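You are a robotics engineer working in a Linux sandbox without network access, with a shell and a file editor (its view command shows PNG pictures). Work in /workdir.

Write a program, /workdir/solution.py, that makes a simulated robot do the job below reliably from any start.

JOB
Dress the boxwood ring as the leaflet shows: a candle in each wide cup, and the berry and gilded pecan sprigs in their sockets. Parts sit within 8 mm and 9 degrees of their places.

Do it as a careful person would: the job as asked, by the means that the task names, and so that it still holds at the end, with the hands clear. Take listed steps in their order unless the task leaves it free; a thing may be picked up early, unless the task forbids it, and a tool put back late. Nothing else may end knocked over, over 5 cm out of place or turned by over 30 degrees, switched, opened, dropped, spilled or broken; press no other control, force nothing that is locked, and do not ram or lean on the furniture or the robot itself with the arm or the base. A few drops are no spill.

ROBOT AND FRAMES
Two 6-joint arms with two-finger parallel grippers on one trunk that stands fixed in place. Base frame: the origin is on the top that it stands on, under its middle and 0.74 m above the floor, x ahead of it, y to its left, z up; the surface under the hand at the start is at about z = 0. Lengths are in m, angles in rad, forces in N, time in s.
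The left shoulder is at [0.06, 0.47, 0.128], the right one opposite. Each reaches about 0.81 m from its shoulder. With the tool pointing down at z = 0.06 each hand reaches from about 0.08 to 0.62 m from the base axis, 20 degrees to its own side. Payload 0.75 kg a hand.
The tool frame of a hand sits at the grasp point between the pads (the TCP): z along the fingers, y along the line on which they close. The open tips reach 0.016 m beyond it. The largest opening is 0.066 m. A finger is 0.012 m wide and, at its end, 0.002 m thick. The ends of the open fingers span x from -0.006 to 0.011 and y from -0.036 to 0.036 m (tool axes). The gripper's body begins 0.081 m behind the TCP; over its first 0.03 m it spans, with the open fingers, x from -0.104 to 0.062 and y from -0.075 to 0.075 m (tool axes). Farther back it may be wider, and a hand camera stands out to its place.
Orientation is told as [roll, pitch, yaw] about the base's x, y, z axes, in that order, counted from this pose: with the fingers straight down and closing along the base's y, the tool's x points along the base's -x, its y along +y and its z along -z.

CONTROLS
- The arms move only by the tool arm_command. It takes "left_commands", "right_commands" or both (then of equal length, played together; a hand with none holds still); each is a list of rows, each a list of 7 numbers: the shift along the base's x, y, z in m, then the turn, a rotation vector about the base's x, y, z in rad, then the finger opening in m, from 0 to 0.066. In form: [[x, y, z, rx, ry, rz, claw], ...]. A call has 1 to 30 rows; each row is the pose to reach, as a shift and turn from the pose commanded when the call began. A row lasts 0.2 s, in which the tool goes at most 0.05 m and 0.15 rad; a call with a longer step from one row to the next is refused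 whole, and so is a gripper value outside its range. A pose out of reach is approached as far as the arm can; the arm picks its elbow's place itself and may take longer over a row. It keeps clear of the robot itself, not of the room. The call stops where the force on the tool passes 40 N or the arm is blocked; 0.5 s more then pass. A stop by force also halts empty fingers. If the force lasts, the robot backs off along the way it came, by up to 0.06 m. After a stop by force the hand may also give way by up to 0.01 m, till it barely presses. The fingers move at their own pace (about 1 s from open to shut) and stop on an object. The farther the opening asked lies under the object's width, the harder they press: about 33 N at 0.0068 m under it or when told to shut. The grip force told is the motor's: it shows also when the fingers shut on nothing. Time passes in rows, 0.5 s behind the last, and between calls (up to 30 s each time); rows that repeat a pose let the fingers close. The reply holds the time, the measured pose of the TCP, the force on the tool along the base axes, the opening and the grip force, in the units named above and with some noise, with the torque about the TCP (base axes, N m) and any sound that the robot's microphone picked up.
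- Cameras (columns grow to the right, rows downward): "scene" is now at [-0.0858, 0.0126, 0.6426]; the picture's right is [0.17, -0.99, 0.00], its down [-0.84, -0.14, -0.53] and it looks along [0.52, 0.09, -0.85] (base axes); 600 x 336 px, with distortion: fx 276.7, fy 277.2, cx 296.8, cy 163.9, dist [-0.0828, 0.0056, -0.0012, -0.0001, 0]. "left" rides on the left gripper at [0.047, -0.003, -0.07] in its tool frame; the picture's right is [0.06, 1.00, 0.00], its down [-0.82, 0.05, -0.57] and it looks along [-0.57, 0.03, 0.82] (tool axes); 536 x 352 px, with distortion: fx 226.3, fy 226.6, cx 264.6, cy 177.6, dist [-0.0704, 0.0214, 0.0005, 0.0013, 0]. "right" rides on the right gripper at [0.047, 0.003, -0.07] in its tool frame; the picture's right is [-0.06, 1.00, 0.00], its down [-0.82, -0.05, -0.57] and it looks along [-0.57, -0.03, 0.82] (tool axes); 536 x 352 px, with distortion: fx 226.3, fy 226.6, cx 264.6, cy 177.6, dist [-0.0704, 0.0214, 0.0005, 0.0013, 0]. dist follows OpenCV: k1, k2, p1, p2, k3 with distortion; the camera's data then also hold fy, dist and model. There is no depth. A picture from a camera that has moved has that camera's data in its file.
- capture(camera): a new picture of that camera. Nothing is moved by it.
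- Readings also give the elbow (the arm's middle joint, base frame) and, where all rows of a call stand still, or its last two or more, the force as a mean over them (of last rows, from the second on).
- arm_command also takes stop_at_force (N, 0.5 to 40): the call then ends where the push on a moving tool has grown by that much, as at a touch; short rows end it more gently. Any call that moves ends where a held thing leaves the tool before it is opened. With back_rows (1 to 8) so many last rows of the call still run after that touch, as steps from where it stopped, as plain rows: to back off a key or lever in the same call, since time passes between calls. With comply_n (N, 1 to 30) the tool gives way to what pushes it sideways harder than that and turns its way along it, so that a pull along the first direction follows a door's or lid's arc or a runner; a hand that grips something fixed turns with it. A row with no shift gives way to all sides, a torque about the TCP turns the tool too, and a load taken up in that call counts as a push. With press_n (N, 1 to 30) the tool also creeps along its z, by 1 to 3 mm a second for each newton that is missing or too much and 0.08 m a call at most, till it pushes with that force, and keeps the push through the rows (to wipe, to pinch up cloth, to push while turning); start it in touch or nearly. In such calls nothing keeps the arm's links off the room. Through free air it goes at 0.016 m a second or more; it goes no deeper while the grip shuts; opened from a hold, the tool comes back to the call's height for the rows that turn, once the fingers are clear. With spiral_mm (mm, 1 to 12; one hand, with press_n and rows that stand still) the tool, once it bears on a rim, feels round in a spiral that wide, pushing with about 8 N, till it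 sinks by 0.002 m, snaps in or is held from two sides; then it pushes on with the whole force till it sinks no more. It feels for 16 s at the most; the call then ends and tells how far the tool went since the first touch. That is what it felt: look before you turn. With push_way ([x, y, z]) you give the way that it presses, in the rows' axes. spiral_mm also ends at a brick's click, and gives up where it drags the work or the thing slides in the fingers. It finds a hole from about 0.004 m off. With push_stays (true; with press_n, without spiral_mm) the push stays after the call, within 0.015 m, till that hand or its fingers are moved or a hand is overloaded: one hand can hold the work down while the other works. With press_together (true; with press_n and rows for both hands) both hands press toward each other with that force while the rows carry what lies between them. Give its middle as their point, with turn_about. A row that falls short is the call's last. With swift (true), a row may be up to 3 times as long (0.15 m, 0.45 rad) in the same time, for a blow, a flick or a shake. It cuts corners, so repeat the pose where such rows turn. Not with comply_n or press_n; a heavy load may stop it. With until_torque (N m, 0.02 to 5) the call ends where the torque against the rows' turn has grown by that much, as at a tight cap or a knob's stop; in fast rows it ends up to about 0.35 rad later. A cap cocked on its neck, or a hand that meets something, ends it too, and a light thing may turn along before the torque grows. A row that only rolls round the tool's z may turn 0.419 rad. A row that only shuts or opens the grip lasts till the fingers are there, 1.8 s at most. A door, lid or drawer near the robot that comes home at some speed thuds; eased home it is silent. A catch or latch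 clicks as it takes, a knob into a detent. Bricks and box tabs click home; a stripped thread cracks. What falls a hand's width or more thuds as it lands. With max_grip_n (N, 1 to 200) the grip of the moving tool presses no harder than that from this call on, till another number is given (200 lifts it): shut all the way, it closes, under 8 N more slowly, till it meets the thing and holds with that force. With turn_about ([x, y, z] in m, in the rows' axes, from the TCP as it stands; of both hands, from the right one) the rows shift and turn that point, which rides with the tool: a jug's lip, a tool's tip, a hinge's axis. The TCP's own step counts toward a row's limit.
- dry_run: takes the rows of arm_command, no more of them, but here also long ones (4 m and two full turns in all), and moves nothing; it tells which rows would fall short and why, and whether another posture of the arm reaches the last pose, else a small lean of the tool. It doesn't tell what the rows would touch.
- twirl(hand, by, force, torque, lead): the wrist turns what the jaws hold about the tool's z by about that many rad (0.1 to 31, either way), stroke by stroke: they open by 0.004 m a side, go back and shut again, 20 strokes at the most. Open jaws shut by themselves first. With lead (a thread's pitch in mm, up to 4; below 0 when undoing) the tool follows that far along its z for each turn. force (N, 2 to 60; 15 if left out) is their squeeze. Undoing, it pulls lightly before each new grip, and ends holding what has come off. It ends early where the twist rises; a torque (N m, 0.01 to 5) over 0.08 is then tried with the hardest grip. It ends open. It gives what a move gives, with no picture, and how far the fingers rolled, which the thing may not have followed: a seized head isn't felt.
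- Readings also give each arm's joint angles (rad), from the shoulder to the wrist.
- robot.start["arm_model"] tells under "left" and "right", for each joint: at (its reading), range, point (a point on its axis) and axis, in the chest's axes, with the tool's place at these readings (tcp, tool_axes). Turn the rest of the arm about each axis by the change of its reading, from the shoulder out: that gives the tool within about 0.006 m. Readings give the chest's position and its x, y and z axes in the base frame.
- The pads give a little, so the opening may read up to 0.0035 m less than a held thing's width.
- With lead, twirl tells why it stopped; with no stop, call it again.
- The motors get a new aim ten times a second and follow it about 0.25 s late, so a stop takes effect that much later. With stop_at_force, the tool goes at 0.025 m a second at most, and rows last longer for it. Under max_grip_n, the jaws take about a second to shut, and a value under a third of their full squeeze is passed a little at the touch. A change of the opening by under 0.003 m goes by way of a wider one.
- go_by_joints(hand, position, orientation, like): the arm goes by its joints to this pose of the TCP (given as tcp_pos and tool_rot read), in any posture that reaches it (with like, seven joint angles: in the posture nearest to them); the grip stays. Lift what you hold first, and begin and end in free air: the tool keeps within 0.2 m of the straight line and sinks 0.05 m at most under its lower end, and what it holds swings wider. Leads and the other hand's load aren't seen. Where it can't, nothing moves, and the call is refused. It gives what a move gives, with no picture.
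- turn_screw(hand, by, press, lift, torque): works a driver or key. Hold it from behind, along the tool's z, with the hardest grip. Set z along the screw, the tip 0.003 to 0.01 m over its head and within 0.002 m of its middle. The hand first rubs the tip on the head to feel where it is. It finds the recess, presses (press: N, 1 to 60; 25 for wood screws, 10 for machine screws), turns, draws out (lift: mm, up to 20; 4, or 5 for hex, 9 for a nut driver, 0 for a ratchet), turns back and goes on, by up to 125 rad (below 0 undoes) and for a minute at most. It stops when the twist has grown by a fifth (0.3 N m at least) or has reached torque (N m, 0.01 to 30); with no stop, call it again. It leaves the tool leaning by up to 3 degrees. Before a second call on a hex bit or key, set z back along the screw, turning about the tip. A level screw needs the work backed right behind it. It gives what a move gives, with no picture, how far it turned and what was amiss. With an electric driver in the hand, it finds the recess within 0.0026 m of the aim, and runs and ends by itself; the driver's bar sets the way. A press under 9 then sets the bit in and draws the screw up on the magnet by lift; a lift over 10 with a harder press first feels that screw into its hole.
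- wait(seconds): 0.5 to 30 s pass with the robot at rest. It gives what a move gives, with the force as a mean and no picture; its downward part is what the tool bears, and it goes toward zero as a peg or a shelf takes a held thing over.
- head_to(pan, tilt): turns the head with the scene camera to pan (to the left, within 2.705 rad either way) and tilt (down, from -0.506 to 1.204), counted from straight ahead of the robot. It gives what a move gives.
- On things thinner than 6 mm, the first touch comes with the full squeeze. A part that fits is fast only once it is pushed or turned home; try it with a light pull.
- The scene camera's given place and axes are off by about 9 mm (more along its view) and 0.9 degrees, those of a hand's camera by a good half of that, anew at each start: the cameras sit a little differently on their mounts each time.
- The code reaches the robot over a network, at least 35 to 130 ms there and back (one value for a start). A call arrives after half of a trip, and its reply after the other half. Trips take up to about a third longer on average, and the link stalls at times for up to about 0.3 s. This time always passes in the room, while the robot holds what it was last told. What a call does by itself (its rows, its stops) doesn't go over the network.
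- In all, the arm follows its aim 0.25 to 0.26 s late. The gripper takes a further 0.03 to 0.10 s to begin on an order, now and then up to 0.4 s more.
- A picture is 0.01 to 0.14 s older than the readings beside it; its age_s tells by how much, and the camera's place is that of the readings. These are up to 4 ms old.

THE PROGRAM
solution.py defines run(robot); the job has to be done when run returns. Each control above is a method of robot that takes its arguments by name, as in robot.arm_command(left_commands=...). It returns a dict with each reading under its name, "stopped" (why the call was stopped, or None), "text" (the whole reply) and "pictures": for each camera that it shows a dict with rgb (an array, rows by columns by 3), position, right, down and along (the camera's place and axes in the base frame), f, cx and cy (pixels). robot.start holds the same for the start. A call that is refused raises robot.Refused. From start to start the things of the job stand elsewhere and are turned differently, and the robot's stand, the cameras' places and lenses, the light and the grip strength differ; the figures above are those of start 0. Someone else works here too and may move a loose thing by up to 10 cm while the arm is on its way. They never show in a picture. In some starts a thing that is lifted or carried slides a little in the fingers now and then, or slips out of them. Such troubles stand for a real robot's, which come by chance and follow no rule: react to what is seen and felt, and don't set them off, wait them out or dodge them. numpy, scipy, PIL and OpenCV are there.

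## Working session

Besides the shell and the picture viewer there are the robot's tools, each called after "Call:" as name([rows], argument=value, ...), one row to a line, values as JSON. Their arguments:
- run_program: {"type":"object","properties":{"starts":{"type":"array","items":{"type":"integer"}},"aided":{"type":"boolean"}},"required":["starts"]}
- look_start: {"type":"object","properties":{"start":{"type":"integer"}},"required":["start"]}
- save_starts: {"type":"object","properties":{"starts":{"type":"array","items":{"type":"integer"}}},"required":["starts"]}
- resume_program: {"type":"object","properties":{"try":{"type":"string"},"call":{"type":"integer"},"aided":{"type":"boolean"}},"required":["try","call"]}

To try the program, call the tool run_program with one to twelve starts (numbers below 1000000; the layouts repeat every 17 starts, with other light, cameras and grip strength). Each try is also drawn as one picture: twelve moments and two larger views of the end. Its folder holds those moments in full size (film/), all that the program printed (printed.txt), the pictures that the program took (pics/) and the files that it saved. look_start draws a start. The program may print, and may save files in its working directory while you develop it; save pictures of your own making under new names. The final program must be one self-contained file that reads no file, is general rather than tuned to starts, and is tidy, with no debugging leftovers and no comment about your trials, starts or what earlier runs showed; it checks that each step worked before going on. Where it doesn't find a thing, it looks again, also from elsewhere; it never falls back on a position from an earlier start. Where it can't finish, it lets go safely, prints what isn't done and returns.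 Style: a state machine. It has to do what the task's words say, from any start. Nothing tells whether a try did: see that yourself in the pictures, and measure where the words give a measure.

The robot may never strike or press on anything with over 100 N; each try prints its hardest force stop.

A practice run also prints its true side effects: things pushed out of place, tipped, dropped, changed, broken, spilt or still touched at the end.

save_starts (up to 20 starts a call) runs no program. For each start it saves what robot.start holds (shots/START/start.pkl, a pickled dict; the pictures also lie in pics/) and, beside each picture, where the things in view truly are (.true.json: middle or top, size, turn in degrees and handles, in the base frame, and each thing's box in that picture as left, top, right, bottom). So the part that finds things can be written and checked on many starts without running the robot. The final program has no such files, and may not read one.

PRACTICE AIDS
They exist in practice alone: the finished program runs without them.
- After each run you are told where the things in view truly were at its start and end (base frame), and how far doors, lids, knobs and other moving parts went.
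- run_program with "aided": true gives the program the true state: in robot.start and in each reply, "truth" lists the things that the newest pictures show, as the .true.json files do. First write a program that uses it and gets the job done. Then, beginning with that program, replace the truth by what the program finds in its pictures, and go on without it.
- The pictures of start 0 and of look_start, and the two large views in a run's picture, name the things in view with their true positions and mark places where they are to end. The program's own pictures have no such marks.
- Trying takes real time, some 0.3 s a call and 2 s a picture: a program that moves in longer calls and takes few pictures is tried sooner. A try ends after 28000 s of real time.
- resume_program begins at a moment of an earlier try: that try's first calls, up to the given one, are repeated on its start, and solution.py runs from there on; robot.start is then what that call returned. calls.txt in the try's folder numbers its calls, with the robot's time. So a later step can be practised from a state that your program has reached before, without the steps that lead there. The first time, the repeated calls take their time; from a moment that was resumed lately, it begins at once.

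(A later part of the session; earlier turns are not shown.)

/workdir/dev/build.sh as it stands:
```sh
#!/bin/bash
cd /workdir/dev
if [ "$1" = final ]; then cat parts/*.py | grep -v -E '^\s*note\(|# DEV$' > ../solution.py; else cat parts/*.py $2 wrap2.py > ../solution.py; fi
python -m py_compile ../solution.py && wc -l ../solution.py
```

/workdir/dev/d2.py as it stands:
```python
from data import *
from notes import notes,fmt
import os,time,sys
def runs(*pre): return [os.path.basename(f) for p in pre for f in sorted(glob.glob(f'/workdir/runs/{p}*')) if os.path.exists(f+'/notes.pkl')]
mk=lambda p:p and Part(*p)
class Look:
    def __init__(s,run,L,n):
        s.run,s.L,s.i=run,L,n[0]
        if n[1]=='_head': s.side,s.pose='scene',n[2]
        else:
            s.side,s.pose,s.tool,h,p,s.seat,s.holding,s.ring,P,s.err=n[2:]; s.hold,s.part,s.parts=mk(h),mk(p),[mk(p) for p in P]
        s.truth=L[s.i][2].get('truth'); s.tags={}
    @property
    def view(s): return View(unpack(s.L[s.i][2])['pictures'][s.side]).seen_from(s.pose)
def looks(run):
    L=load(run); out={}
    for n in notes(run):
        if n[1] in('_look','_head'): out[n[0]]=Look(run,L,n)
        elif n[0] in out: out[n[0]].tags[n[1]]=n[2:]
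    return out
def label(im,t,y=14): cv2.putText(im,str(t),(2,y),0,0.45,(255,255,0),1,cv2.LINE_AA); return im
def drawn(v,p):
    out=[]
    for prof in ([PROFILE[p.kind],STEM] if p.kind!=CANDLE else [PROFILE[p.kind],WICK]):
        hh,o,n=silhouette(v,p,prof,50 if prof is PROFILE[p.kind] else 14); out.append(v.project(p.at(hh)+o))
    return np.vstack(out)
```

```bash
cd /workdir/dev; cat parts/30* parts/40* parts/45*
```

```text
# ---------------------------------------------------------------- seeing the fingers and the ring

FINGER_OUTLINE = np.array([(0.0153, 0.0152, -0.0145), (0.0091, 0.0016, 0.0167), (0.009, 0.0, 0.0168),
                           (-0.0006, -0.0002, 0.0162), (-0.0141, 0.0036, -0.0195)])
SEAT_CIRCLE, RIM_HEIGHT, SEAT_DEPTH, FOLIAGE_HEIGHT = 0.085, 0.046, 0.02, 0.015
RIM_OUTER = np.array([0.0158, 0.0087, 0.0087] * 3)
RIM_INNER = np.array([0.0115, 0.004, 0.004] * 3)


def finger_outline(width):
    """Points on both fingertips' outlines with their tangents, in the tool frame."""
    counts = [14, 1, 6, 14]
    points = np.vstack([np.linspace(a, b, n + 2)[1:-1] for a, b, n in zip(FINGER_OUTLINE, FINGER_OUTLINE[1:], counts)])
    points, mirror = points + [0, width / 2, 0], np.array([1, -1, 1])
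    tangents = unit(np.repeat(np.diff(FINGER_OUTLINE, axis=0), counts, 0))
    return np.vstack([points, points * mirror]), np.vstack([tangents, -tangents * mirror])


def measure_fingers(arm, view):
    """Finds how the hand's camera sits on its mount from the fingertips in its picture."""
    points, tangents = finger_outline(arm.width)
    grey = view.rgb.mean(2)
    grid = np.arange(-0.012, 0.0121, 0.0015)
    shifts = np.array(list(itertools.product(grid, grid, grid)))
    tips = points[:, 2] > 0
    pixels, normals = outline_normals(view.seen_from(arm.mount), points[tips] - shifts[:, None], tangents[tips])
    shade = np.log(grey + 20)
    contrast = np.clip(sample(shade, pixels + 2 * normals) - sample(shade, pixels - 2 * normals), -1, 0.8)
    pose = frame(shifts[(contrast.mean(1) - 100 * length(shifts) ** 2).argmax()]) @ arm.mount
    for reach in (5, 3):
        pixels, normals = outline_normals(view.seen_from(pose), points, tangents)
        edges, slope = steepest_rise(grey, pixels, normals, reach)
        good = (slope > 12) & (sample(grey, edges - 3 * normals) < 85)
        if good[tips].mean() < 0.7:
            return False

        def residuals(belief):
            return ((view.seen_from(arm.camera_in_tool(belief)).project(points) - edges) * normals).sum(1)[good] / 0.6

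        after, _ = arm.belief.given(arm.slots[2:], residuals)
        pose = arm.camera_in_tool(after)
    if np.percentile(np.abs(residuals(after)), 75) > 1.0:
        return False
    arm.belief.adopt(after)
    return True


def seats_of(ring):
    """The mouths of the nine seats, anticlockwise from a wide cup."""
    return np.array([ring[0], ring[1], RIM_HEIGHT]) + SEAT_CIRCLE * heading(ring[2] + np.arange(9) * np.radians(40))


def brass(rgb):
    """High on the brass rims, low on the foliage."""
    return np.clip(2 * rgb[..., 0] - rgb[..., 1], 0, 255)


class RimMap:
    """How much each spot on the level of the rims looks like a wide or a narrow seat."""
    CELL = 0.00125

    def __init__(self, view, centre, reach):
        self.count = int((reach + SEAT_CIRCLE + 0.03) / self.CELL)
        self.centre = np.array(centre[:2])
        x, y = np.mgrid[-self.count:self.count + 1, -self.count:self.count + 1] * self.CELL
        pixels = view.project(np.stack([x + centre[0], y + centre[1], np.full_like(x, RIM_HEIGHT)], -1))
        grain = 0.7 * (np.indices(x.shape).sum(0) % 2)
        top = (np.sqrt(sample(brass(view.rgb), pixels) + 10) + grain).astype(np.float32)
        self.maps = []
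        for outer, inner in zip(RIM_OUTER[:2], RIM_INNER[:2]):
            half = int((outer + 0.004) / self.CELL)
            radius = length(np.moveaxis(np.mgrid[-half:half + 1, -half:half + 1], 0, -1))
            pattern = np.clip(outer / self.CELL - radius + 0.5, 0, 1) * np.clip(radius - inner / self.CELL + 0.5, 0, 1)
            match = cv2.matchTemplate(top, pattern.astype(np.float32), cv2.TM_CCOEFF_NORMED)
            self.maps.append(np.pad(match, half) * view.shows(pixels))

    def cells(self, points):
        return np.round((points[..., :2] - self.centre) / self.CELL).astype(int) + self.count

    def best_ring(self, yaws, reach, slack):
        """The ring's place and turn at which most seats have a match within the slack."""
        size, span = 2 * int(slack / self.CELL) + 1, int(reach / self.CELL)
        near = [cv2.GaussianBlur(cv2.dilate(np.clip(m - 0.4, 0, 1), np.ones((size, size))), (0, 0), size / 5)
                for m in self.maps]
        best = (-1, None)
        for yaw in yaws:
            votes = sum(near[min(seat % 3, 1)][i - span:i + span + 1, j - span:j + span + 1]
                        for seat, (i, j) in enumerate(self.cells(seats_of([*self.centre, yaw]))))
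            if votes.max() > best[0]:
                cell = np.array(np.unravel_index(votes.argmax(), votes.shape)) - span
                best = (votes.max(), np.array([*(self.centre + cell * self.CELL), yaw]))
        return best[1]

    def mouths(self, ring, slack):
        """The well matched mouths near the seats of a ring."""
        found, span = {}, int(slack / self.CELL)
        for seat, cell in enumerate(self.cells(seats_of(ring))):
            patch = self.maps[min(seat % 3, 1)][cell[0] - span:cell[0] + span + 1, cell[1] - span:cell[1] + span + 1]
            if patch.size and patch.max() > 0.58:
                cell = cell + np.unravel_index(patch.argmax(), patch.shape) - span - self.count
                found[seat] = np.array([*(self.centre + cell * self.CELL), RIM_HEIGHT])
        return found


def find_mouth(view, ring, seat, reach):
    """Where a seat's rim shows near its expected place, and the share of it that does; it may be partly hidden."""
    steps = np.arange(-reach, reach, 0.0007)
    mouths = seats_of(ring)[seat] + level_grid(steps, steps, 0.0).reshape(-1, 3)
    spokes, image = heading(np.linspace(0, 2 * np.pi, 24, endpoint=False)), np.log(brass(view.rgb) + 30)
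    pixels = [view.project(mouths[:, None] + spokes * radius) for radius in
              (RIM_INNER[seat] - 0.0012, RIM_INNER[seat] + 0.0012, RIM_OUTER[seat] - 0.0012, RIM_OUTER[seat] + 0.0012)]
    hole, inner, outer, around = (sample(image, circle) for circle in pixels)
    share = (ramp(np.minimum(inner - hole, outer - around), 0.05, 0.4) * view.shows(pixels[3], 0)).mean(1)
    share = ndimage.gaussian_filter(share.reshape(len(steps), -1), 0.8)
    return mouths[share.argmax()], share.max()


def rim_edges(view, mouths):
    """Pixels on the outer edges of these rims, and the seat of each."""
    spokes = heading(np.linspace(0, 2 * np.pi, 24, endpoint=False))
    image, pixels, owners = brass(view.rgb), [], []
    for seat, mouth in mouths.items():
        guess, normals = outline_normals(view, mouth + spokes * RIM_OUTER[seat], np.cross(spokes, UP))
        reach = 1.2 + 0.002 * view.focal[0] / length(mouth - view.eye)
        edges, slope = steepest_rise(image, guess, normals, reach)
        good = (slope > max(8, 0.3 * np.median(slope))) & view.shows(edges, 3)
        if good.sum() >= 10:
            pixels += list(edges[good])
            owners += [seat] * good.sum()
    return np.array(pixels), np.array(owners, int)


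def measure_ring(eye, view, mouths, least):
    """Refines the belief with the rims that a camera shows; tells whether enough of them agreed."""
    pixels, owners = rim_edges(view, mouths)
    if len(set(owners)) < least:
        return False
    rays = view.seen_from(frame()).rays(pixels)

    def residuals(belief):
        camera = eye.camera(belief)
        ways = rays @ camera[:3, :3].T
        depth = (RIM_HEIGHT - camera[2, 3]) / ways[:, 2]
        spots = camera[:3, 3] + ways * depth[:, None] - seats_of(belief["ring"])[owners]
        error = (length(spots) - RIM_OUTER[owners]) / depth * view.focal[0]
        return (error - np.clip(np.median(error), -0.4, 0.4)) / 0.5

    after, surprise = eye.belief.given(eye.slots + ["ring"], residuals)
    error = np.abs(residuals(after))
    if sum(np.median(error[owners == seat]) < 1.3 for seat in set(owners)) < least or surprise > 7:
        return False
    eye.belief.adopt(after)
    return True



def track_ring(arm):
    """Refines the ring's place and the arm's calibration with a new picture; tells whether enough seats were seen."""
    view, ring, reach = arm.look(), arm.belief["ring"], 0.07
    rims = RimMap(view, ring, reach)
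    seen = rims.best_ring(ring[2] + np.linspace(-0.28, 0.28, 9), reach, 0.006)
    return measure_ring(arm, view, rims.mouths(seen, 0.008), 4)

# ---------------------------------------------------------------- the parts

BERRY, PECAN, CANDLE = "berry sprig", "gilded pecan sprig", "candle"
ORDER, KIND_AT = (BERRY, PECAN, CANDLE), (CANDLE, BERRY, PECAN) * 3
STOCK, HELD, SEATED, LOOSE = "in its block", "in the hand", "in the ring", "loose"
BLOCK_TOP, BLOCK_FLOOR, RING_TOP = 0.026, 0.008, 0.026
LEAFLET_HALF, LEAFLET_TOP = 0.21, 0.265
GRIP_HEIGHT = {BERRY: 0.057, PECAN: 0.057, CANDLE: 0.07}
GIRTH = {BERRY: 0.042, PECAN: 0.042, CANDLE: 0.021}
GRIPS = {kind: [(lean, 0, 0) for lean in (0.52, 0.64, 0.42, 0.76, 0.58)] for kind in ORDER}
GRIPS[CANDLE] += [(lean, higher, 0) for higher in (0.01, 0.015, 0.02) for lean in (0.58, 0.68)]
LOOSE_GRIPS = {kind: [(lean, 0, 0) for lean in (0.76, 0.9, 1.05, 1.2, 1.4)] for kind in ORDER}
LOOSE_GRIPS[CANDLE] = [(lean, higher, 0.004) for lean in (0.9, 1.05, 1.2, 1.4) for higher in (-0.008, 0.008)]
PAD = np.array([0.003, 0.0, 0.005])


class Part:
    """A sprig or a candle: its lower end, the direction from there to its top, and that to one of its nuts."""

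    def __init__(self, kind, foot, place, axis=UP, spoke=(0.3, 0.1, 1.0)):
        self.kind, self.foot, self.axis, self.place = kind, np.array(foot, float), np.array(axis, float), place
        self.spoke = unit(np.cross(np.cross(axis, spoke), axis))

    def posed(self, foot, axis, spin=0.0):
        return Part(self.kind, foot, self.place, axis, turn(self.axis * spin) @ self.spoke)

    def adopt(self, other):
        self.foot, self.axis, self.spoke = other.foot, other.axis, other.spoke

    def at(self, height):
        return self.foot + self.axis * height

    @property
    def grip_point(self):
        return self.at(GRIP_HEIGHT[self.kind])

    def carried(self, pose):
        return Part(self.kind, carry(pose, self.foot), HELD, pose[:3, :3] @ self.axis, pose[:3, :3] @ self.spoke)

    def distance(self, points):
        low, high = (0.005, 0.088) if self.kind == CANDLE else (0.045, 0.06)
        return to_segments(points, self.at(low)[None], self.at(high)[None])[:, 0] - GIRTH[self.kind] / 2


def hold_of(kind, lean, higher, shallower):
    """A part in the tool's frame, as it is held by fingers that lean by this much against its axis."""
    axis = leaning(0, lean)[2]
    return Part(kind, PAD + UP * shallower - axis * (GRIP_HEIGHT[kind] + higher), HELD, axis)


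def lean_of(hold):
    return np.arctan2(-hold.axis[0], -hold.axis[2])


def tool_for(hold, part, azimuth):
    """The pose of the tool, pointing toward an azimuth, at which the held part stands as this one does."""
    axes = leaning(azimuth, lean_of(hold))
    pivot = np.cross(axes @ hold.axis, part.axis)
    axes = turn(unit(pivot) * np.arctan2(length(pivot), axes @ hold.axis @ part.axis)) @ axes
    return frame(part.foot - axes @ hold.foot, axes)


def above(pose, height):
    return frame(UP * height) @ pose


def behind(pose, distance):
    return pose @ frame(-UP * distance)


# ---------------------------------------------------------------- seeing the parts

PROFILE = {BERRY: [(0.052, 0.0146), (0.06, 0.0176), (0.0705, 0.009)],
           PECAN: [(0.036, 0.002), (0.04, 0.0055), (0.046, 0.0085), (0.058, 0.01), (0.0665, 0.009), (0.071, 0.007),
                   (0.077, 0.001)],
           CANDLE: [(0.0, 0.0085), (0.003, 0.0105), (0.084, 0.0104), (0.094, 0.0037)]}
NUT_OFFSET, NUT_SPLAY = 0.0063, 0.09
STEM = [(0.0, 0.0012), (0.0038, 0.0032), (0.018, 0.0032)]
WICK = [(0.094, 0.0007), (0.1015, 0.0007)]
NEAR = 0.3


def ramp(values, low, high):
    return np.clip((values - low) / (high - low), 0, 1)


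def paleness(rgb):
    """How much whiter than the table each bright pixel is."""
    red, _, blue = np.moveaxis(cv2.GaussianBlur(rgb, (0, 0), 0.6) + 6, 2, 0)
    wood = (red > 1.25 * blue) & (red > 70)
    if not wood.any():
        return np.zeros_like(red)
    return np.log(blue / red / np.median((blue / red)[wood])) * ramp(red / np.median(red[wood]), 0.45, 0.6)


def colour_of(rgb, kind):
    """How much each pixel has the red of the berries, the gold of the pecans or the ivory of the candles."""
    red, green, blue = np.moveaxis(cv2.GaussianBlur(rgb, (0, 0), 0.6) + 6, 2, 0)
    if kind == BERRY:
        return ramp(green / red, 0.55, 0.4) * ramp(red, 25, 50)
    if kind == PECAN:
        return ramp(blue / green, 0.55, 0.4) * ramp(red / green, 1.0, 1.15) * ramp(green / red, 0.4, 0.5)
    return ramp(paleness(rgb), 0.04, 0.18)


def shades(rgb):
    """Brightness and two hues, on a scale where a step is the same in light and in shadow."""
    return np.log(rgb + 25) @ np.float32([(0.5, 2, 0.7), (0.5, -2, 0.7), (0.5, 0, -1.4)])


def edge_field(shade):
    """Each pixel's edge direction as a doubled-angle vector, of length near 1 on a clear edge."""
    across, down = (ndimage.gaussian_filter(shade, (0.8, 0.8, 0), order=order) for order in ((0, 1, 0), (1, 0, 0)))
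    energy = (across ** 2 + down ** 2).sum(2)
    field = np.dstack([(across ** 2 - down ** 2).sum(2), 2 * (across * down).sum(2)])
    return field / (0.7 * energy + 0.7 * cv2.GaussianBlur(energy, (0, 0), 2.0) + 0.0005)[..., None]


def silhouette(view, part, profile, count, nuts=range(3)):
    """Points round the outline of a turned shape: heights, offsets from the axis and picture normals."""
    side = unit(np.cross(part.axis, view.eye - part.foot))
    spokes = heading(np.linspace(0, 2 * np.pi, 24, endpoint=False))[:, :2] @ [side, np.cross(part.axis, side)]
    mesh = np.array([(height, *spoke * radius) for height, radius in profile for spoke in spokes])
    if profile is PROFILE[PECAN]:
        ways = [(0, *turn(part.axis * nut * 2 * np.pi / 3) @ part.spoke) for nut in nuts]
        mesh = np.vstack([mesh + (NUT_OFFSET + NUT_SPLAY * mesh[:, :1]) * way for way in ways])
    pixels = view.project(part.at(mesh[:, :1]) + mesh[:, 1:])
    hull = cv2.convexHull(pixels.astype(np.float32), returnPoints=False).ravel()
    hull = np.append(hull, hull[0])
    steps = np.diff(pixels[hull], axis=0)
    run = np.append(0, np.cumsum(length(steps) + 1e-9))
    spots = (np.arange(count) + 0.5) / count * run[-1]
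    points = np.column_stack([np.interp(spots, run, column) for column in mesh[hull].T])
    along = unit(steps)[np.searchsorted(run, spots) - 1]
    return points[:, :1], points[:, 1:], np.column_stack([along[:, 1], -along[:, 0]])


class Matcher:
    """Rates poses of a part against a picture, by its outline and by the colour of a sprig's head."""

    def __init__(self, view, kind):
        self.view, self.kind, self.colour = view, kind, colour_of(view.rgb, kind)
        self.shade = shades(view.rgb)
        self.edges = edge_field(self.shade)

    def outline(self, part, feet, axes, profile, count, nuts=range(3)):
        heights, offsets, normals = silhouette(self.view, part, profile, count, nuts)
        pixels = self.view.project(feet[:, None] + axes[:, None] * heights + offsets)
        doubled = np.column_stack([normals[:, 0] ** 2 - normals[:, 1] ** 2, 2 * normals.prod(1)])
        weights = np.where(heights[:, 0] < profile[0][0] + 0.004, 2.5, 1.0)
        weights /= max(weights @ self.view.shows(self.view.project(part.at(heights) + offsets)), count / 2)
        return ((sample(self.edges, pixels) * doubled).sum(2) * self.view.shows(pixels)) @ weights

    def unevenness(self, feet, axes, heights):
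        shade = sample(self.shade, self.view.project(feet[:, None] + axes[:, None] * heights[:, None]))
        return ramp(length(np.diff(shade, axis=1)).max(1), 0.2, 0.6)

    def head(self, part, feet, axes):
        heights, offsets, _ = silhouette(self.view, part, PROFILE[self.kind], 28)
        pixels = self.view.project(feet[:, None] + axes[:, None] * heights + offsets)
        middle = pixels.mean(1, keepdims=True)
        return sum(weight * sample(self.colour, middle + (pixels - middle) * scale).mean(1) for scale, weight in
                   ((0.35, 0.2), (0.7, 0.4), (0.9, 0.4), (1.1, -0.4), (1.3, -0.4))) * self.view.shows(middle[:, 0])

    def scores(self, part, feet, axes):
        """How well poses near the part's match in its lower and in its upper portion."""
        sunk = {STOCK: BLOCK_TOP - BLOCK_FLOOR, SEATED: SEAT_DEPTH}.get(part.place)
        if self.kind == CANDLE:
            if sunk:
                body = self.outline(part, feet, axes, [(sunk, GIRTH[CANDLE] / 2)] + PROFILE[CANDLE][2:], 90)
            else:
                body = (self.outline(part, feet, axes, PROFILE[CANDLE], 90)
                        - 0.2 * self.unevenness(feet, axes, np.linspace(0.002, 0.03, 8)))
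            return np.array([body, body + 0.15 * self.outline(part, feet, axes, WICK, 12)])
        head = self.head(part, feet, axes)
        if self.kind == PECAN and length(part.foot - self.view.eye) < NEAR:
            head = 0.7 * head + 0.3 * sum(self.outline(part, feet, axes, PROFILE[PECAN], 30, [nut]) for nut in range(3))
        if sunk:
            return np.array([head, head])
        return np.array([self.outline(part, feet, axes, STEM, 40)
                         - 0.2 * self.unevenness(feet, axes, np.linspace(0.002, 0.014, 5)), head])


class Fitter:
    """Fits a part to one or more pictures."""

    def __init__(self, kind, *views):
        self.kind, self.matchers = kind, [Matcher(view, kind) for view in views]

    def scores(self, part, feet, axes):
        return np.mean([matcher.scores(part, feet, axes) for matcher in self.matchers], 0)

    def match(self, part):
        return self.scores(part, part.foot[None], part.axis[None])[:, 0]

    def refine(self, part, moves, rounds):
        """A random search that narrows in on the best match."""
        dice, best, found = np.random.default_rng(0), np.zeros(len(moves)), part
        size = (200 * len(moves), len(moves))
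        steps = dice.normal(size=size) * 1.5
        for _ in range(rounds):
            trials = np.vstack([best, best + steps])
            feet, axes = np.hsplit(trials @ np.array(moves) + [*part.foot, *part.axis], 2)
            merits = self.scores(found, feet, unit(axes)).mean(0) - 0.006 * length(trials) ** 2
            pick = merits.argmax()
            best = trials[pick]
            found = max((found.posed(feet[pick], unit(axes[pick]), spin) for spin in (0, -0.06, 0.06)),
                        key=lambda each: self.match(each).mean())
            steps = dice.normal(size=size) * (dice.random(size) < 0.45) * 10 ** dice.uniform(-1.3, 0.4, (size[0], 1))
        return merits[pick], found

    def fit(self, part, moves):
        """The part at its best match, and both scores. Each move is a likely shift of its foot and axis."""
        near = length(part.foot - self.matchers[0].view.eye) < NEAR
        spins = np.radians(range(0, 120, 120 if self.kind != PECAN else 20 if near else 60))
        fits = [self.refine(part.posed(part.foot, part.axis, spin), moves, 8) for spin in spins]
        found = max(fits, key=lambda fit: fit[0])[1]
        return found, self.match(found)

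    def search(self, guesses):
        """The best fit from any of several rough guesses."""
        rough = sorted((self.refine(guess, freely(guess, 0.005), 3) for guess in guesses), key=lambda fit: -fit[0])
        return max((self.fit(part, freely(part, 0.003)) for _, part in rough[:4]), key=lambda fit: fit[1].sum())


def blobs(view, kind, height):
    """Spots at this height where a patch of the kind's colour stands out."""
    size, colour = 0.4 * GIRTH[kind] * view.focal[0] / view.eye[2], colour_of(view.rgb, kind)
    patch = cv2.GaussianBlur(colour, (0, 0), 0.7 * size) - cv2.GaussianBlur(colour, (0, 0), 2 * size)
    peaks = (patch == ndimage.maximum_filter(patch, int(2 * size) | 1)) & (patch > 0.17)
    spots = view.on_level(np.argwhere(peaks)[:, ::-1], height)
    return [spot for spot in spots if -0.05 < spot[0] < 0.62 and abs(spot[1]) < SIDE_LIMIT]


def shifts(directions, spread):
    return [(*way * spread, 0, 0, 0) for way in directions]


def swings(directions, spread, height):
    """Tilts of a part about the point at this height on it."""
    return [(*-way * spread * height, *way * spread) for way in directions]


def freely(part, spread):
    """Shifts and tilts to every side."""
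    return shifts(np.eye(3), spread) + swings(np.eye(3), 25 * spread, GRIP_HEIGHT[part.kind])


def slides(part, eye, tilt):
    """How a held part may lie otherwise than thought: shifted, tilted in the fingers, or nearer to the eye."""
    height = GRIP_HEIGHT[part.kind]
    side = unit(np.cross(part.axis, part.foot - eye))
    across = [np.cross(side, part.axis), side]
    return (shifts(across, 0.002) + swings(across, tilt, height) + shifts([part.axis], 0.04 * tilt)
            + shifts([part.at(height / 2) - eye], 0.015))
```

```bash
cd /workdir/dev; cat parts/47* parts/50* wrap2.py notes.py res.py ed.py
```

```text
# ---------------------------------------------------------------- the view from the head

class Head:
    """The scene camera and its calibration."""

    def __init__(self, robot, belief):
        self.robot, self.belief, self.slots, self.told = robot, belief, ["scene mount"], frame()
        belief.assume(self.slots[0], 0, [0.007, 0.007, 0.012] + [0.012] * 3)

    def camera(self, belief=None):
        return self.told @ nudge((belief or self.belief)[self.slots[0]])

    def look(self):
        view = View(self.robot.capture(camera="scene")["pictures"]["scene"])
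        self.told = view.pose
        return view.seen_from(self.camera())

    def align(self, view, seen, true):
        """Refines the calibration with a point that a view showed in one place and that truly is in another."""
        pixel = view.project(seen)
        self.belief.adopt(self.belief.given(
            self.slots, lambda belief: (view.seen_from(self.camera(belief)).project(true) - pixel) / 1.5)[0])


def find_leaflet(view):
    """The middle and the turn of the leaflet's lower front edge, or None."""
    white = ramp(paleness(view.rgb), 0.2, 0.35)
    middles = level_grid(np.arange(0.25, 0.63, 0.005), np.arange(-0.24, 0.25, 0.02), 0.0).reshape(-1, 3)
    best = (0.35, None)
    for yaw in np.arange(-0.45, 0.46, 0.03):
        edge = middles[:, None] + np.linspace(-1, 1, 15)[:, None] * heading(yaw + np.pi / 2) * LEAFLET_HALF
        rise = sum(sense * sample(white, view.project(edge + sense * 0.008 * heading(yaw))) for sense in (1, -1))
        rise = rise.mean(1)
        if rise.max() > best[0]:
            best = (rise.max(), frame(middles[rise.argmax()], turn(UP * yaw)))
    return best[1]


def find_ring(view, seated, yaw):
    """The ring's place, by its foliage, and its turn near a given one, by its seats and their parts; or None."""
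    red, green, blue = np.moveaxis(cv2.GaussianBlur(view.rgb, (0, 0), 0.8) + 6, 2, 0)
    dark = ramp(red / np.median(red), 0.7, 0.45) * ramp(green / blue, 1.0, 1.12)
    colours = {kind: colour_of(view.rgb, kind) for kind in (BERRY, PECAN, CANDLE)}
    cell = 0.002
    grid = level_grid(np.arange(-0.1, 0.62, cell), np.arange(-0.36, 0.36, cell), FOLIAGE_HEIGHT)
    radius = cell * length(np.moveaxis(np.mgrid[-70:71, -70:71], 0, -1))
    band = np.abs(radius - SEAT_CIRCLE) < 0.036
    rest = ~band & (radius < 0.14)
    foliage = sample(np.max([dark, colours[BERRY], colours[PECAN]], 0), view.project(grid))
    match = cv2.filter2D(foliage, -1, band / band.sum() - rest / rest.sum())
    if match.max() < 0.5:
        return None
    centre = grid.reshape(-1, 3)[match.argmax(), :2]
    spokes = heading(np.linspace(0, 2 * np.pi, 12, endpoint=False))

    def votes(ring):
        total = 0
        for seat, mouth in enumerate(seats_of(ring)):
            kind, rise, reach = (KIND_AT[seat], 0.04, 0.01) if seat in seated else (PECAN, -0.003, RIM_OUTER[seat])
            total += reach * sample(colours[kind], view.project(mouth + UP * rise + 0.85 * reach * spokes)).sum()
        return total

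    return max((np.array([*centre, yaw + change]) for change in np.radians(np.arange(-60, 60))), key=votes)


def block_around(view, foot):
    """The share of a foot's near surroundings that is of the blocks' wood, which is redder than the table."""
    red, green, blue = np.moveaxis(cv2.GaussianBlur(view.rgb, (0, 0), 0.8) + 6, 2, 0)
    hue = red / green / np.median((red / green)[red > 1.25 * blue])
    wood = ramp(hue, 1.02, 1.05) * ramp(hue, 1.4, 1.3) * ramp(blue / green, 0.45, 0.55)
    spokes = heading(bearing(view.eye - foot) + np.linspace(-1.5, 1.5, 12))
    return sample(wood, view.project([*foot[:2], BLOCK_TOP] + 0.019 * spokes)).mean()


def find_standing(view, kind):
    """The parts of a kind that stand in a block, the clearest first."""
    fitter = Fitter(kind, view)
    fits = [fitter.fit(Part(kind, [x, y, BLOCK_FLOOR], STOCK), shifts(LEVEL, 0.006))
            for x, y, _ in blobs(view, kind, BLOCK_FLOOR + GRIP_HEIGHT[kind])]
    found = []
    for part, scores in sorted(fits, key=lambda fit: -fit[1][0]):
        if (scores[0] > 0.45 and block_around(view, part.foot) > 0.55
                and all(length(part.foot - other.foot) > 0.04 for other in found)):
            found.append(part)
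    return found



def lying_at(kind, spot):
    """Ways in which a part may lie with its colour at a spot."""
    return [Part(kind, spot - 0.055 * axis, LOOSE, axis) for axis in heading(np.radians(range(0, 360, 30)))]


def find_loose(view, kind, is_open):
    """The parts of a kind that may lie about at spots which pass a test, the clearest first."""
    fitter = Fitter(kind, view)
    moves = shifts(LEVEL, 0.006) + swings(LEVEL, 0.15, GRIP_HEIGHT[kind])
    fits = [max((fitter.refine(guess, moves, 4) for guess in lying_at(kind, spot)), key=lambda fit: fit[0])
            for spot in blobs(view, kind, GIRTH[kind] / 2) if is_open(spot)]
    note('loose', [(round(fit[0], 2), fit[1].grip_point.round(3)) for fit in fits])
    return [part for merit, part in sorted(fits, key=lambda fit: -fit[0]) if merit > 0.25]

# ---------------------------------------------------------------- keeping clear

SIDE_LIMIT, BACK_LIMIT = 0.59, 0.68
STAND_OFF, LIFT, HOVER = 0.07, 0.035, 0.05
AZIMUTHS = np.radians([*range(-168, -144, 4), *range(-144, 144, 8), *range(144, 169, 4)])
BODY_POINTS = np.array(list(itertools.product((-0.03, 0.02, 0.062), np.linspace(-0.075, 0.075, 7), (-0.081,)))
                       + list(itertools.product((-0.03, 0.05), (-0.075, 0, 0.075), (-0.125,)))
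                       + list(itertools.product((-0.07, -0.106), (-0.03, 0.03), (-0.081, -0.14)))
                       + [(0.047, 0, -0.064), (0.06, 0, -0.072), (0.07, 0, -0.095)])
FINGER_POINTS = np.array([(0.003 + side * wide, thick * outer, z) for side in (-1, 1) for outer in (0, 1)
                          for wide, thick, z in [(0.006, 0.002, 0.016), (0.009, 0.009, 0.0), (0.013, 0.015, -0.015),
                                                 (0.019, 0.025, -0.035), (0.025, 0.038, -0.06)]])


def hand_points(width):
    fingers = FINGER_POINTS + [0, width / 2, 0]
    return np.vstack([fingers, fingers * [1, -1, 1], BODY_POINTS])


def to_segments(points, starts, ends):
    """Distances, points by segments."""
    span = ends - starts
    offset = points[:, None] - starts
    share = np.clip((offset * span).sum(2) / (span * span).sum(1), 0, 1)
    return length(offset - share[..., None] * span)


def to_drum(points, centre, radius, height):
    side, top = length(points[:, :2] - centre[:2]) - radius, points[:, 2] - height
    return np.hypot(np.maximum(side, 0), np.maximum(top, 0)) + np.minimum(np.maximum(side, top), 0)


class Room:
    """What stands on the table, and ways for an arm that keep clear of it."""

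    def __init__(self, belief, arms):
        self.belief, self.arms = belief, arms
        self.parts, self.block_spots = [], []
        self.leaflet = None

    def other(self, arm):
        return next(each for each in self.arms if each is not arm)

    def to_fixtures(self, points):
        gaps = [SIDE_LIMIT - points[:, 1], np.maximum(SIDE_LIMIT + points[:, 1], points[:, 2] - 0.3),
                BACK_LIMIT - points[:, 0], to_drum(points, np.zeros(2), 0.055, 0.06),
                to_segments(points, np.zeros((1, 3)), np.array([[-0.1, 0, 0.64]]))[:, 0] - 0.03]
        if self.leaflet is not None:
            x, y, z = carry(inverse(self.leaflet), points).T
            gaps.append(np.max([0.93 * (0.35 * z - x) - 0.005, np.abs(y) - LEAFLET_HALF - 0.02, z - LEAFLET_TOP], 0))
        return np.min(gaps, 0)

    def to_things(self, points, ignore=None):
        gaps = [points[:, 2] + 0.006] + [to_drum(points, spot, 0.045, BLOCK_TOP - 0.004) for spot in self.block_spots]
        gaps += [part.distance(points) for part in self.parts if part is not ignore]
        if "ring" in self.belief.slots:
            ring = self.belief["ring"]
            band = np.abs(length(points[:, :2] - ring[:2]) - SEAT_CIRCLE) - 0.03
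            gaps.append(np.maximum(band, points[:, 2] - RING_TOP + 0.004))
            gaps += [to_drum(points, seat, radius, RIM_HEIGHT) for seat, radius in zip(seats_of(ring), RIM_OUTER)]
        return np.min(gaps, 0)

    def to_robot(self, arm, q, width, places, hand):
        """The gap of a hand to its own arm, to the zone kept free round that arm's base, and to the other arm."""
        tips = np.array(list(itertools.product((-0.018, 0.018), np.linspace(-1, 1, 5) * (width / 2 + 0.027), (0.016,))))
        other = self.other(arm)
        joints, tool = other.chain(other.q)
        return min(to_drum(hand, arm.shoulder, 0.07, 0.165).min(), to_drum(hand, arm.shoulder, 0.115, 0.025).min(),
                   to_drum(carry(arm.forward(q), tips), arm.shoulder, 0.075, 0.09).min(),
                   to_segments(hand, places[1:2], places[2:3]).min() - 0.045,
                   to_segments(hand, places[2:3], places[3:4]).min() - 0.035,
                   (to_segments(hand, joints[[2, 4]], np.array([joints[4], tool[:3, 3]])) - [0.08, 0.13]).min())

    def clearance(self, arm, q, width, ignore=None, hold=None):
        """The least gap between the arm, its hand or the part that it holds and anything else."""
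        true = q + arm.error()
        places, tool = arm.chain(true)
        hand = carry(tool, hand_points(width))
        forearm = np.vstack([np.linspace(places[2], places[4], 5), places[4] + 0.06 * tool[:3, 2]])
        upper = frame(arm.shoulder, turn(arm.axes[0] * true[0]) @ turn(arm.axes[1] * true[1]))
        elbow = carry(upper, list(itertools.product((-0.02, 0.08), (-0.055, 0.055), (0.305,))))
        gaps = [self.to_fixtures(hand).min() - 0.008, self.to_fixtures(forearm).min() - 0.035,
                self.to_fixtures(elbow).min() - 0.006, self.to_things(hand, ignore).min(),
                self.to_robot(arm, q, width, places, hand)]
        if hold is not None:
            load = hold.carried(tool).at(np.array([[0.0], [0.03], [0.055]]))
            gaps += [(self.to_things(load) - [0.011, 0.011, GIRTH[hold.kind] / 2]).min(),
                     self.to_fixtures(load).min() - 0.02, to_drum(load, arm.shoulder, 0.085, 0.165).min()]
        return min(gaps)

    def gap_at(self, arm, poses, width, ignore=None):
        """The least clearance over these poses of the tool; below zero where one is out of reach."""
        joints = [arm.joints_for(pose, spare=0.04) for pose in poses]
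        if any(q is None for q in joints) or np.abs(np.diff(joints, axis=0)).max(initial=0) > 1.2:
            return -1.0
        return min(self.clearance(arm, q, width, ignore) for q in joints)

    def best_azimuth(self, arm, hold, part, width):
        """The merit and the azimuth of the best way to hold a part where it is; the merit is -1 if none is free."""
        outward, rise = bearing(part.foot - arm.shoulder), HOVER if part.place == SEATED else LIFT
        changes = [bearing(part.axis) - outward] if part.axis[2] < 0.8 else AZIMUTHS
        choices = []
        for change in changes:
            pose = tool_for(hold, part, outward + change)
            poses = [behind(pose, STAND_OFF), behind(pose, STAND_OFF / 2), behind(pose, 0.02), pose, above(pose, rise)]
            gap = self.gap_at(arm, poses, width, part)
            if gap > 0.001:
                sight = np.linspace(carry(above(pose, 0.025), arm.mount[:3, 3]), part.at(0.02), 8)
                seen = min([other.distance(sight).min() for other in self.parts if other is not part] + [0.015])
                choices.append((0.03 + min(gap, 0.016) + 0.5 * seen - 0.0015 * min(change ** 2, 9), outward + change))
        best = (-1.0, outward)
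        for merit, azimuth in sorted(choices, reverse=True):
            if merit > best[0]:
                pose = tool_for(hold, part, azimuth)
                best = max(best, (merit + 2.5 * (arm.leeway(behind(pose, STAND_OFF), pose) - LEEWAYS[-1]), azimuth))
        return best

    def route(self, arm, goal, hold=None):
        """Joint angles that lead to the goal through free air."""
        def gap(q):
            return self.clearance(arm, q, max(arm.width, arm.claw), hold=hold)

        ends = [(arm.forward(q)[:3, 3], gap(q)) for q in (arm.q, goal)]

        def free(a, b, margin):
            for q in np.linspace(a, b, int(np.abs((b - a) * [3, 3, 2, 1, 1, 0.7]).max() / 0.08) + 3)[1:]:
                spot = arm.forward(q)[:3, 3]
                if gap(q) < min(margin, *(room - 0.003 + 7 * margin * length(spot - end) for end, room in ends)):
                    return False
            return True

        def exits(q, margin):
            poses = [above(behind(arm.forward(q + arm.error()), back), rise) for rise, back in
                     ((0.05, 0), (0, 0.06), (0.03, 0.03), (0.1, 0), (0, 0.12), (-0.06, 0.15))]
            return [[]] + [[out] for out in map(arm.joints_for, poses) if out is not None and free(q, out, margin)]

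        hubs = [arm.joints_for(frame(arm.shoulder + out * heading(swing) + UP * 0.11, leaning(swing, 0.2)))
                for swing in np.array([arm.q[0], (arm.q[0] + goal[0]) / 2, goal[0], 0.2, 0.7]) * arm.sign
                for out in (0.34, 0.42)]
        hubs = [[]] + [[np.append(q[:5], (arm.q[5] + goal[5]) / 2)] for q in hubs if q is not None]
        for margin in (0.02, 0.01, 0.004):
            if free(arm.q, goal, margin):
                return [goal]
            ways = [[arm.q, *first, *hub, *last, goal] for first, hub, last in
                    itertools.product(exits(arm.q, margin), hubs, exits(goal, margin))]
            for way in sorted(ways, key=lambda way: length(np.diff(way, axis=0)).sum())[:200]:
                if all(free(a, b, margin) for a, b in zip(way, way[1:])):
                    return way[1:]
        raise Setback(f"no free way for the {arm.side} arm")




# ---- development recorder
import pickle as _pk
_inner_run = run
class _Rec:
    def __init__(s, robot):
        s._r = robot; s.Refused = robot.Refused
        s.start = {k: v for k, v in robot.start.items() if k != 'truth' or KEEP_TRUTH}
        s.log = [('start', {}, s._pack(robot.start))]
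    def _pack(s, r):
        r = dict(r)
        if r.get('pictures'):
            r['pictures'] = {c: dict(p, rgb=cv2.imencode('.png', p['rgb'], [16, 1])[1]) for c, p in r['pictures'].items()}
        return r
    def __getattr__(s, name):
        def call(**kw):
            try: r = getattr(s._r, name)(**kw)
            except s.Refused as e:
                s.log.append((name, kw, str(e))); raise
            s.log.append((name, kw, s._pack(r)))
            return {k: v for k, v in r.items() if k != 'truth' or KEEP_TRUTH}
        return call
KEEP_TRUTH = globals().get('KEEP_TRUTH', False)
_notes = []; _rec = [None]; _print = print
def note(*a): _notes.append((len(_rec[0].log) - 1,) + a)
def print(*a): note('PRINT', *a); _print(len(_rec[0].log) - 1, *a)
_init = Job.__init__
def _keep(s, r): _init(s, r); _rec.append(s)
Job.__init__ = _keep
_look = Arm.look
def _l(s):
    v = _look(s); j = _rec[-1]; d = lambda p: p and (p.kind, p.foot.copy(), p.place, p.axis.copy(), p.spoke.copy())
    note('_look', s.side, v.pose, s.tool(), d(j.hold), d(j.part), j.seat, j.holding, j.belief['ring'] if 'ring' in j.belief.slots else None, [d(p) for p in j.room.parts], s.error()); return v
Arm.look = _l
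_hlook = Head.look
def _hl(s):
    v = _hlook(s); note('_head', v.pose); return v
Head.look = _hl
def run(robot):
    rec = _rec[0] = _Rec(robot)
    try: _inner_run(rec)
    finally:
        _pk.dump(rec.log, open('log.pkl', 'wb')); _pk.dump(_notes, open('notes.pkl', 'wb'))
import sys,pickle,glob,numpy as np
def fmt(x):
    if isinstance(x,np.ndarray): return '['+' '.join(f'{v:.2f}' if abs(x).max()<1.3 else f'{v:.1f}' for v in x.ravel())+']'
    if isinstance(x,float): return f'{x:.3g}'
    return str(x)
def notes(run): return pickle.load(open(f'/workdir/runs/{run}/notes.pkl','rb'))
if __name__=='__main__':
    lo,hi=(int(sys.argv[2]),int(sys.argv[3])) if len(sys.argv)>3 else (0,1e9)
    for n in notes(sys.argv[1]):
        if n[1][0]!='_' and lo<=n[0]<=hi and (len(sys.argv)<5 or n[1] in sys.argv[4]): print(*map(fmt,n))
from d2 import *
for r in runs(*sys.argv[1:]):
    L=load(r); T=[x[2]['truth'] for x in L if x[0]=='capture' and x[1]['camera']=='scene' and 'truth' in x[2]]
    s=''
    if T:
        T=T[-1]; t=[t for t in T if t['name']=='boxwood ring'][0]; S=seats_of([*t['centre'][:2],np.radians(t['yaw']+90)]); e=[]
        for k,m in zip(KIND_AT,S):
            g=m+UP*(0.027 if k==CANDLE else 0.018); x=min([x for x in T if NAME.get(x['name'])==k]+[dict(centre=[9,9,9],tilt=0)],key=lambda x:length(x['centre']-g)); e.append((length(x['centre']-g)*1e3,x['tilt']))
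        s=np.max(e,0).round(1)
    N=notes(r); print(r,len(L),s,'ins',sum(n[1]=='ins' for n in N),[(n[0],n[2][:50]) for n in N if n[1]=='PRINT'][:6])
def sub(f,a,b):
    f=f if '.py' in f else __import__('glob').glob(f'/workdir/dev/parts/{f}*')[0]
    s=open(f).read(); assert s.count(a)==1,(f,a,s.count(a)); open(f,'w').write(s.replace(a,b))
def cut(f,a,b,new):
    f=f if '.py' in f else __import__('glob').glob(f'/workdir/dev/parts/{f}*')[0]
    s=open(f).read(); i=s.index(a); j=s.index(b,i) if b else len(s); open(f,'w').write(s[:i]+new+s[j:])
```

```bash
cd /workdir/dev; ./build.sh dev faults.py
```

```text
1611 ../solution.py
```

Call:
run_program(starts=[0,1,2], aided=true)

```text
start 0: the program ran to its end; ended at 1316 s after 559 calls; force stops 2, the hardest at 40 N; side effects: none; picture: runs/023_start0/film.png
truly, at the start (base frame, m): boxwood ring middle [0.256, 0.002, 0.023], turned -95.0 degrees; berry sprig middle [0.264, -0.256, 0.046], turned -64.0 degrees; berry sprig middle [0.297, -0.322, 0.046], turned -64.0 degrees; berry sprig middle [0.33, -0.388, 0.046], turned -64.0 degrees; gilded pecan sprig middle [0.331, -0.223, 0.046], turned -64.0 degrees; gilded pecan sprig middle [0.364, -0.289, 0.046], turned -64.0 degrees; gilded pecan sprig middle [0.397, -0.355, 0.046], turned -64.0 degrees; short candle middle [0.296, 0.322, 0.055], turned -68.0 degrees; short candle middle [0.322, 0.259, 0.055], turned -68.0 degrees; short candle middle [0.348, 0.197, 0.055], turned -68.0 degrees; candle ring leaflet middle [0.546, 0.084, 0.133], turned -88.0 degrees; sprig block middle [0.33, -0.305, 0.013], turned -64.0 degrees; candle block middle [0.322, 0.259, 0.013], turned -68.0 degrees
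truly, at the end (base frame, m): boxwood ring middle [0.259, -0.011, 0.023], turned -102.0 degrees; berry sprig middle [0.187, 0.034, 0.064], turned -80.0 degrees; berry sprig middle [0.335, 0.027, 0.064], turned 14.0 degrees; berry sprig middle [0.256, -0.093, 0.064], turned -25.0 degrees; gilded pecan sprig middle [0.33, -0.223, 0.046], turned -63.0 degrees; gilded pecan sprig middle [0.288, 0.069, 0.064], turned -124.0 degrees; gilded pecan sprig middle [0.432, -0.098, 0.019], turned -147.0 degrees; short candle middle [0.296, 0.322, 0.055], turned -68.0 degrees; short candle middle [0.322, 0.259, 0.055], turned -68.0 degrees; short candle middle [0.348, 0.197, 0.055], turned -68.0 degrees; sprig block middle [0.33, -0.305, 0.013], turned -63.0 degrees; candle block middle [0.322, 0.259, 0.013], turned -68.0 degrees; candle ring leaflet middle [0.546, 0.084, 0.133], turned -88.0 degrees
101 carry_over: dropped for a test
146 verify: the berry sprig does not stand in its seat
298 verify: the gilded pecan sprig does not stand in its seat
334 approach: the fingers do not get round the gilded pecan sprig
357 approach: the right arm stopped: stopped in row 6 (right hand): the force on the tool passed its limit at 40 N (the readings are from after the stop); the commanded pose is now the measured one
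370 locate: there is no free way to take a gilded pecan sprig
383 locate: there is no free way to take a gilded pecan sprig
396 locate: there is no free way to take a gilded pecan sprig
409 locate: there is no free way to take a gilded pecan sprig
444 approach: the fingers do not get round the gilded pecan sprig
457 locate: there is no free way to take a gilded pecan sprig
492 approach: the fingers do not get round the gilded pecan sprig
516 approach: the right arm stopped: stopped in row 4 (right hand): the force on the tool passed its limit at 40 N (the readings are from after the stop); the commanded pose is now the measured one
529 locate: there is no free way to take a gilded pecan sprig
542 locate: there is no free way to take a gilded pecan sprig
555 locate: there is no free way to take a gilded pecan sprig
559 Not done: 2 of 3 seats lack their gilded pecan sprig.
559 Not done: 3 of 3 seats lack their candle.

start 1: the program ran to its end; ended at 677 s after 280 calls; force stops 0; side effects: none; picture: runs/023_start1/film.png
truly, at the start (base frame, m): boxwood ring middle [0.269, 0.028, 0.023], turned -91.0 degrees; berry sprig middle [0.188, -0.189, 0.046], turned -60.0 degrees; berry sprig middle [0.225, -0.253, 0.046], turned -60.0 degrees; berry sprig middle [0.261, -0.318, 0.046], turned -60.0 degrees; gilded pecan sprig middle [0.253, -0.153, 0.046], turned -60.0 degrees; gilded pecan sprig middle [0.289, -0.217, 0.046], turned -60.0 degrees; gilded pecan sprig middle [0.326, -0.281, 0.046], turned -60.0 degrees; short candle middle [0.331, 0.372, 0.055], turned -104.0 degrees; short candle middle [0.315, 0.306, 0.055], turned -104.0 degrees; short candle middle [0.299, 0.24, 0.055], turned -104.0 degrees; sprig block middle [0.257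, -0.235, 0.013], turned -60.0 degrees; candle ring leaflet middle [0.549, -0.035, 0.133], turned -89.0 degrees; candle block middle [0.315, 0.306, 0.013], turned -104.0 degrees
truly, at the end (base frame, m): boxwood ring middle [0.269, 0.028, 0.023], turned -91.0 degrees; berry sprig middle [0.188, -0.189, 0.046], turned -61.0 degrees; berry sprig middle [0.252, -0.01, 0.029], turned -17.0 degrees; berry sprig middle [0.401, 0.0, 0.029], turned -141.0 degrees; gilded pecan sprig middle [0.252, -0.153, 0.046], turned -61.0 degrees; gilded pecan sprig middle [0.289, -0.217, 0.046], turned -61.0 degrees; gilded pecan sprig middle [0.325, -0.282, 0.046], turned -61.0 degrees; short candle middle [0.331, 0.372, 0.055], turned -104.0 degrees; short candle middle [0.315, 0.306, 0.055], turned -104.0 degrees; short candle middle [0.299, 0.24, 0.055], turned -104.0 degrees; candle block middle [0.315, 0.306, 0.013], turned -104.0 degrees; sprig block middle [0.257, -0.235, 0.013], turned -61.0 degrees
57 carry_over: dropped for a test
107 verify: the berry sprig does not stand in its seat
121 locate: there is no free way to take a berry sprig
133 locate: there is no free way to take a berry sprig
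145 locate: there is no free way to take a berry sprig
157 locate: there is no free way to take a berry sprig
169 locate: there is no free way to take a berry sprig
181 locate: there is no free way to take a berry sprig
193 locate: there is no free way to take a berry sprig
205 locate: there is no free way to take a berry sprig
217 locate: there is no free way to take a berry sprig
229 locate: there is no free way to take a berry sprig
241 locate: there is no free way to take a berry sprig
253 locate: there is no free way to take a berry sprig
265 locate: there is no free way to take a berry sprig
277 locate: there is no free way to take a berry sprig
280 Not done: 3 of 3 seats lack their berry sprig.
280 Not done: 3 of 3 seats lack their gilded pecan sprig.
280 Not done: 3 of 3 seats lack their candle.

start 2: the program ran to its end; ended at 728 s after 385 calls; force stops 0; side effects: none; picture: runs/023_start2/film.png
truly, at the start (base frame, m): boxwood ring middle [0.306, 0.026, 0.023], turned -95.0 degrees; berry sprig middle [0.209, -0.183, 0.046], turned -106.0 degrees; berry sprig middle [0.189, -0.254, 0.046], turned -106.0 degrees; berry sprig middle [0.168, -0.325, 0.046], turned -106.0 degrees; gilded pecan sprig middle [0.28, -0.203, 0.046], turned -106.0 degrees; gilded pecan sprig middle [0.26, -0.274, 0.046], turned -106.0 degrees; gilded pecan sprig middle [0.239, -0.346, 0.046], turned -106.0 degrees; short candle middle [0.251, 0.366, 0.055], turned -86.0 degrees; short candle middle [0.255, 0.298, 0.055], turned -86.0 degrees; short candle middle [0.26, 0.23, 0.055], turned -86.0 degrees; candle ring leaflet middle [0.589, -0.024, 0.133], turned -88.0 degrees; sprig block middle [0.224, -0.264, 0.013], turned -106.0 degrees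; candle block middle [0.255, 0.298, 0.013], turned -86.0 degrees
truly, at the end (base frame, m): boxwood ring middle [0.306, 0.026, 0.023], turned -95.0 degrees; berry sprig middle [0.229, 0.063, 0.064], turned -8.0 degrees; berry sprig middle [0.376, 0.073, 0.064], turned -97.0 degrees; berry sprig middle [0.323, -0.178, 0.019], turned 28.0 degrees; gilded pecan sprig middle [0.28, -0.204, 0.046], turned -106.0 degrees; gilded pecan sprig middle [0.26, -0.275, 0.046], turned -106.0 degrees; gilded pecan sprig middle [0.239, -0.346, 0.046], turned -106.0 degrees; short candle middle [0.251, 0.366, 0.055], turned -86.0 degrees; short candle middle [0.255, 0.298, 0.055], turned -86.0 degrees; short candle middle [0.26, 0.23, 0.055], turned -86.0 degrees; candle block middle [0.255, 0.298, 0.013], turned -86.0 degrees; sprig block middle [0.224, -0.265, 0.013], turned -106.0 degrees; cracker bridge middle [0.145, -0.69, 0.012], turned -84.0 degrees
93 carry_over: dropped for a test
140 verify: the berry sprig does not stand in its seat
224 verify: the berry sprig does not stand in its seat
238 locate: there is no free way to take a berry sprig
250 locate: there is no free way to take a berry sprig
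262 locate: there is no free way to take a berry sprig
274 locate: there is no free way to take a berry sprig
286 locate: there is no free way to take a berry sprig
298 locate: there is no free way to take a berry sprig
310 locate: there is no free way to take a berry sprig
322 locate: there is no free way to take a berry sprig
334 locate: there is no free way to take a berry sprig
346 locate: there is no free way to take a berry sprig
358 locate: there is no free way to take a berry sprig
370 locate: there is no free way to take a berry sprig
382 locate: there is no free way to take a berry sprig
385 Not done: 1 of 3 seats lack their berry sprig.
385 Not done: 3 of 3 seats lack their gilded pecan sprig.
385 Not done: 3 of 3 seats lack their candle.
```

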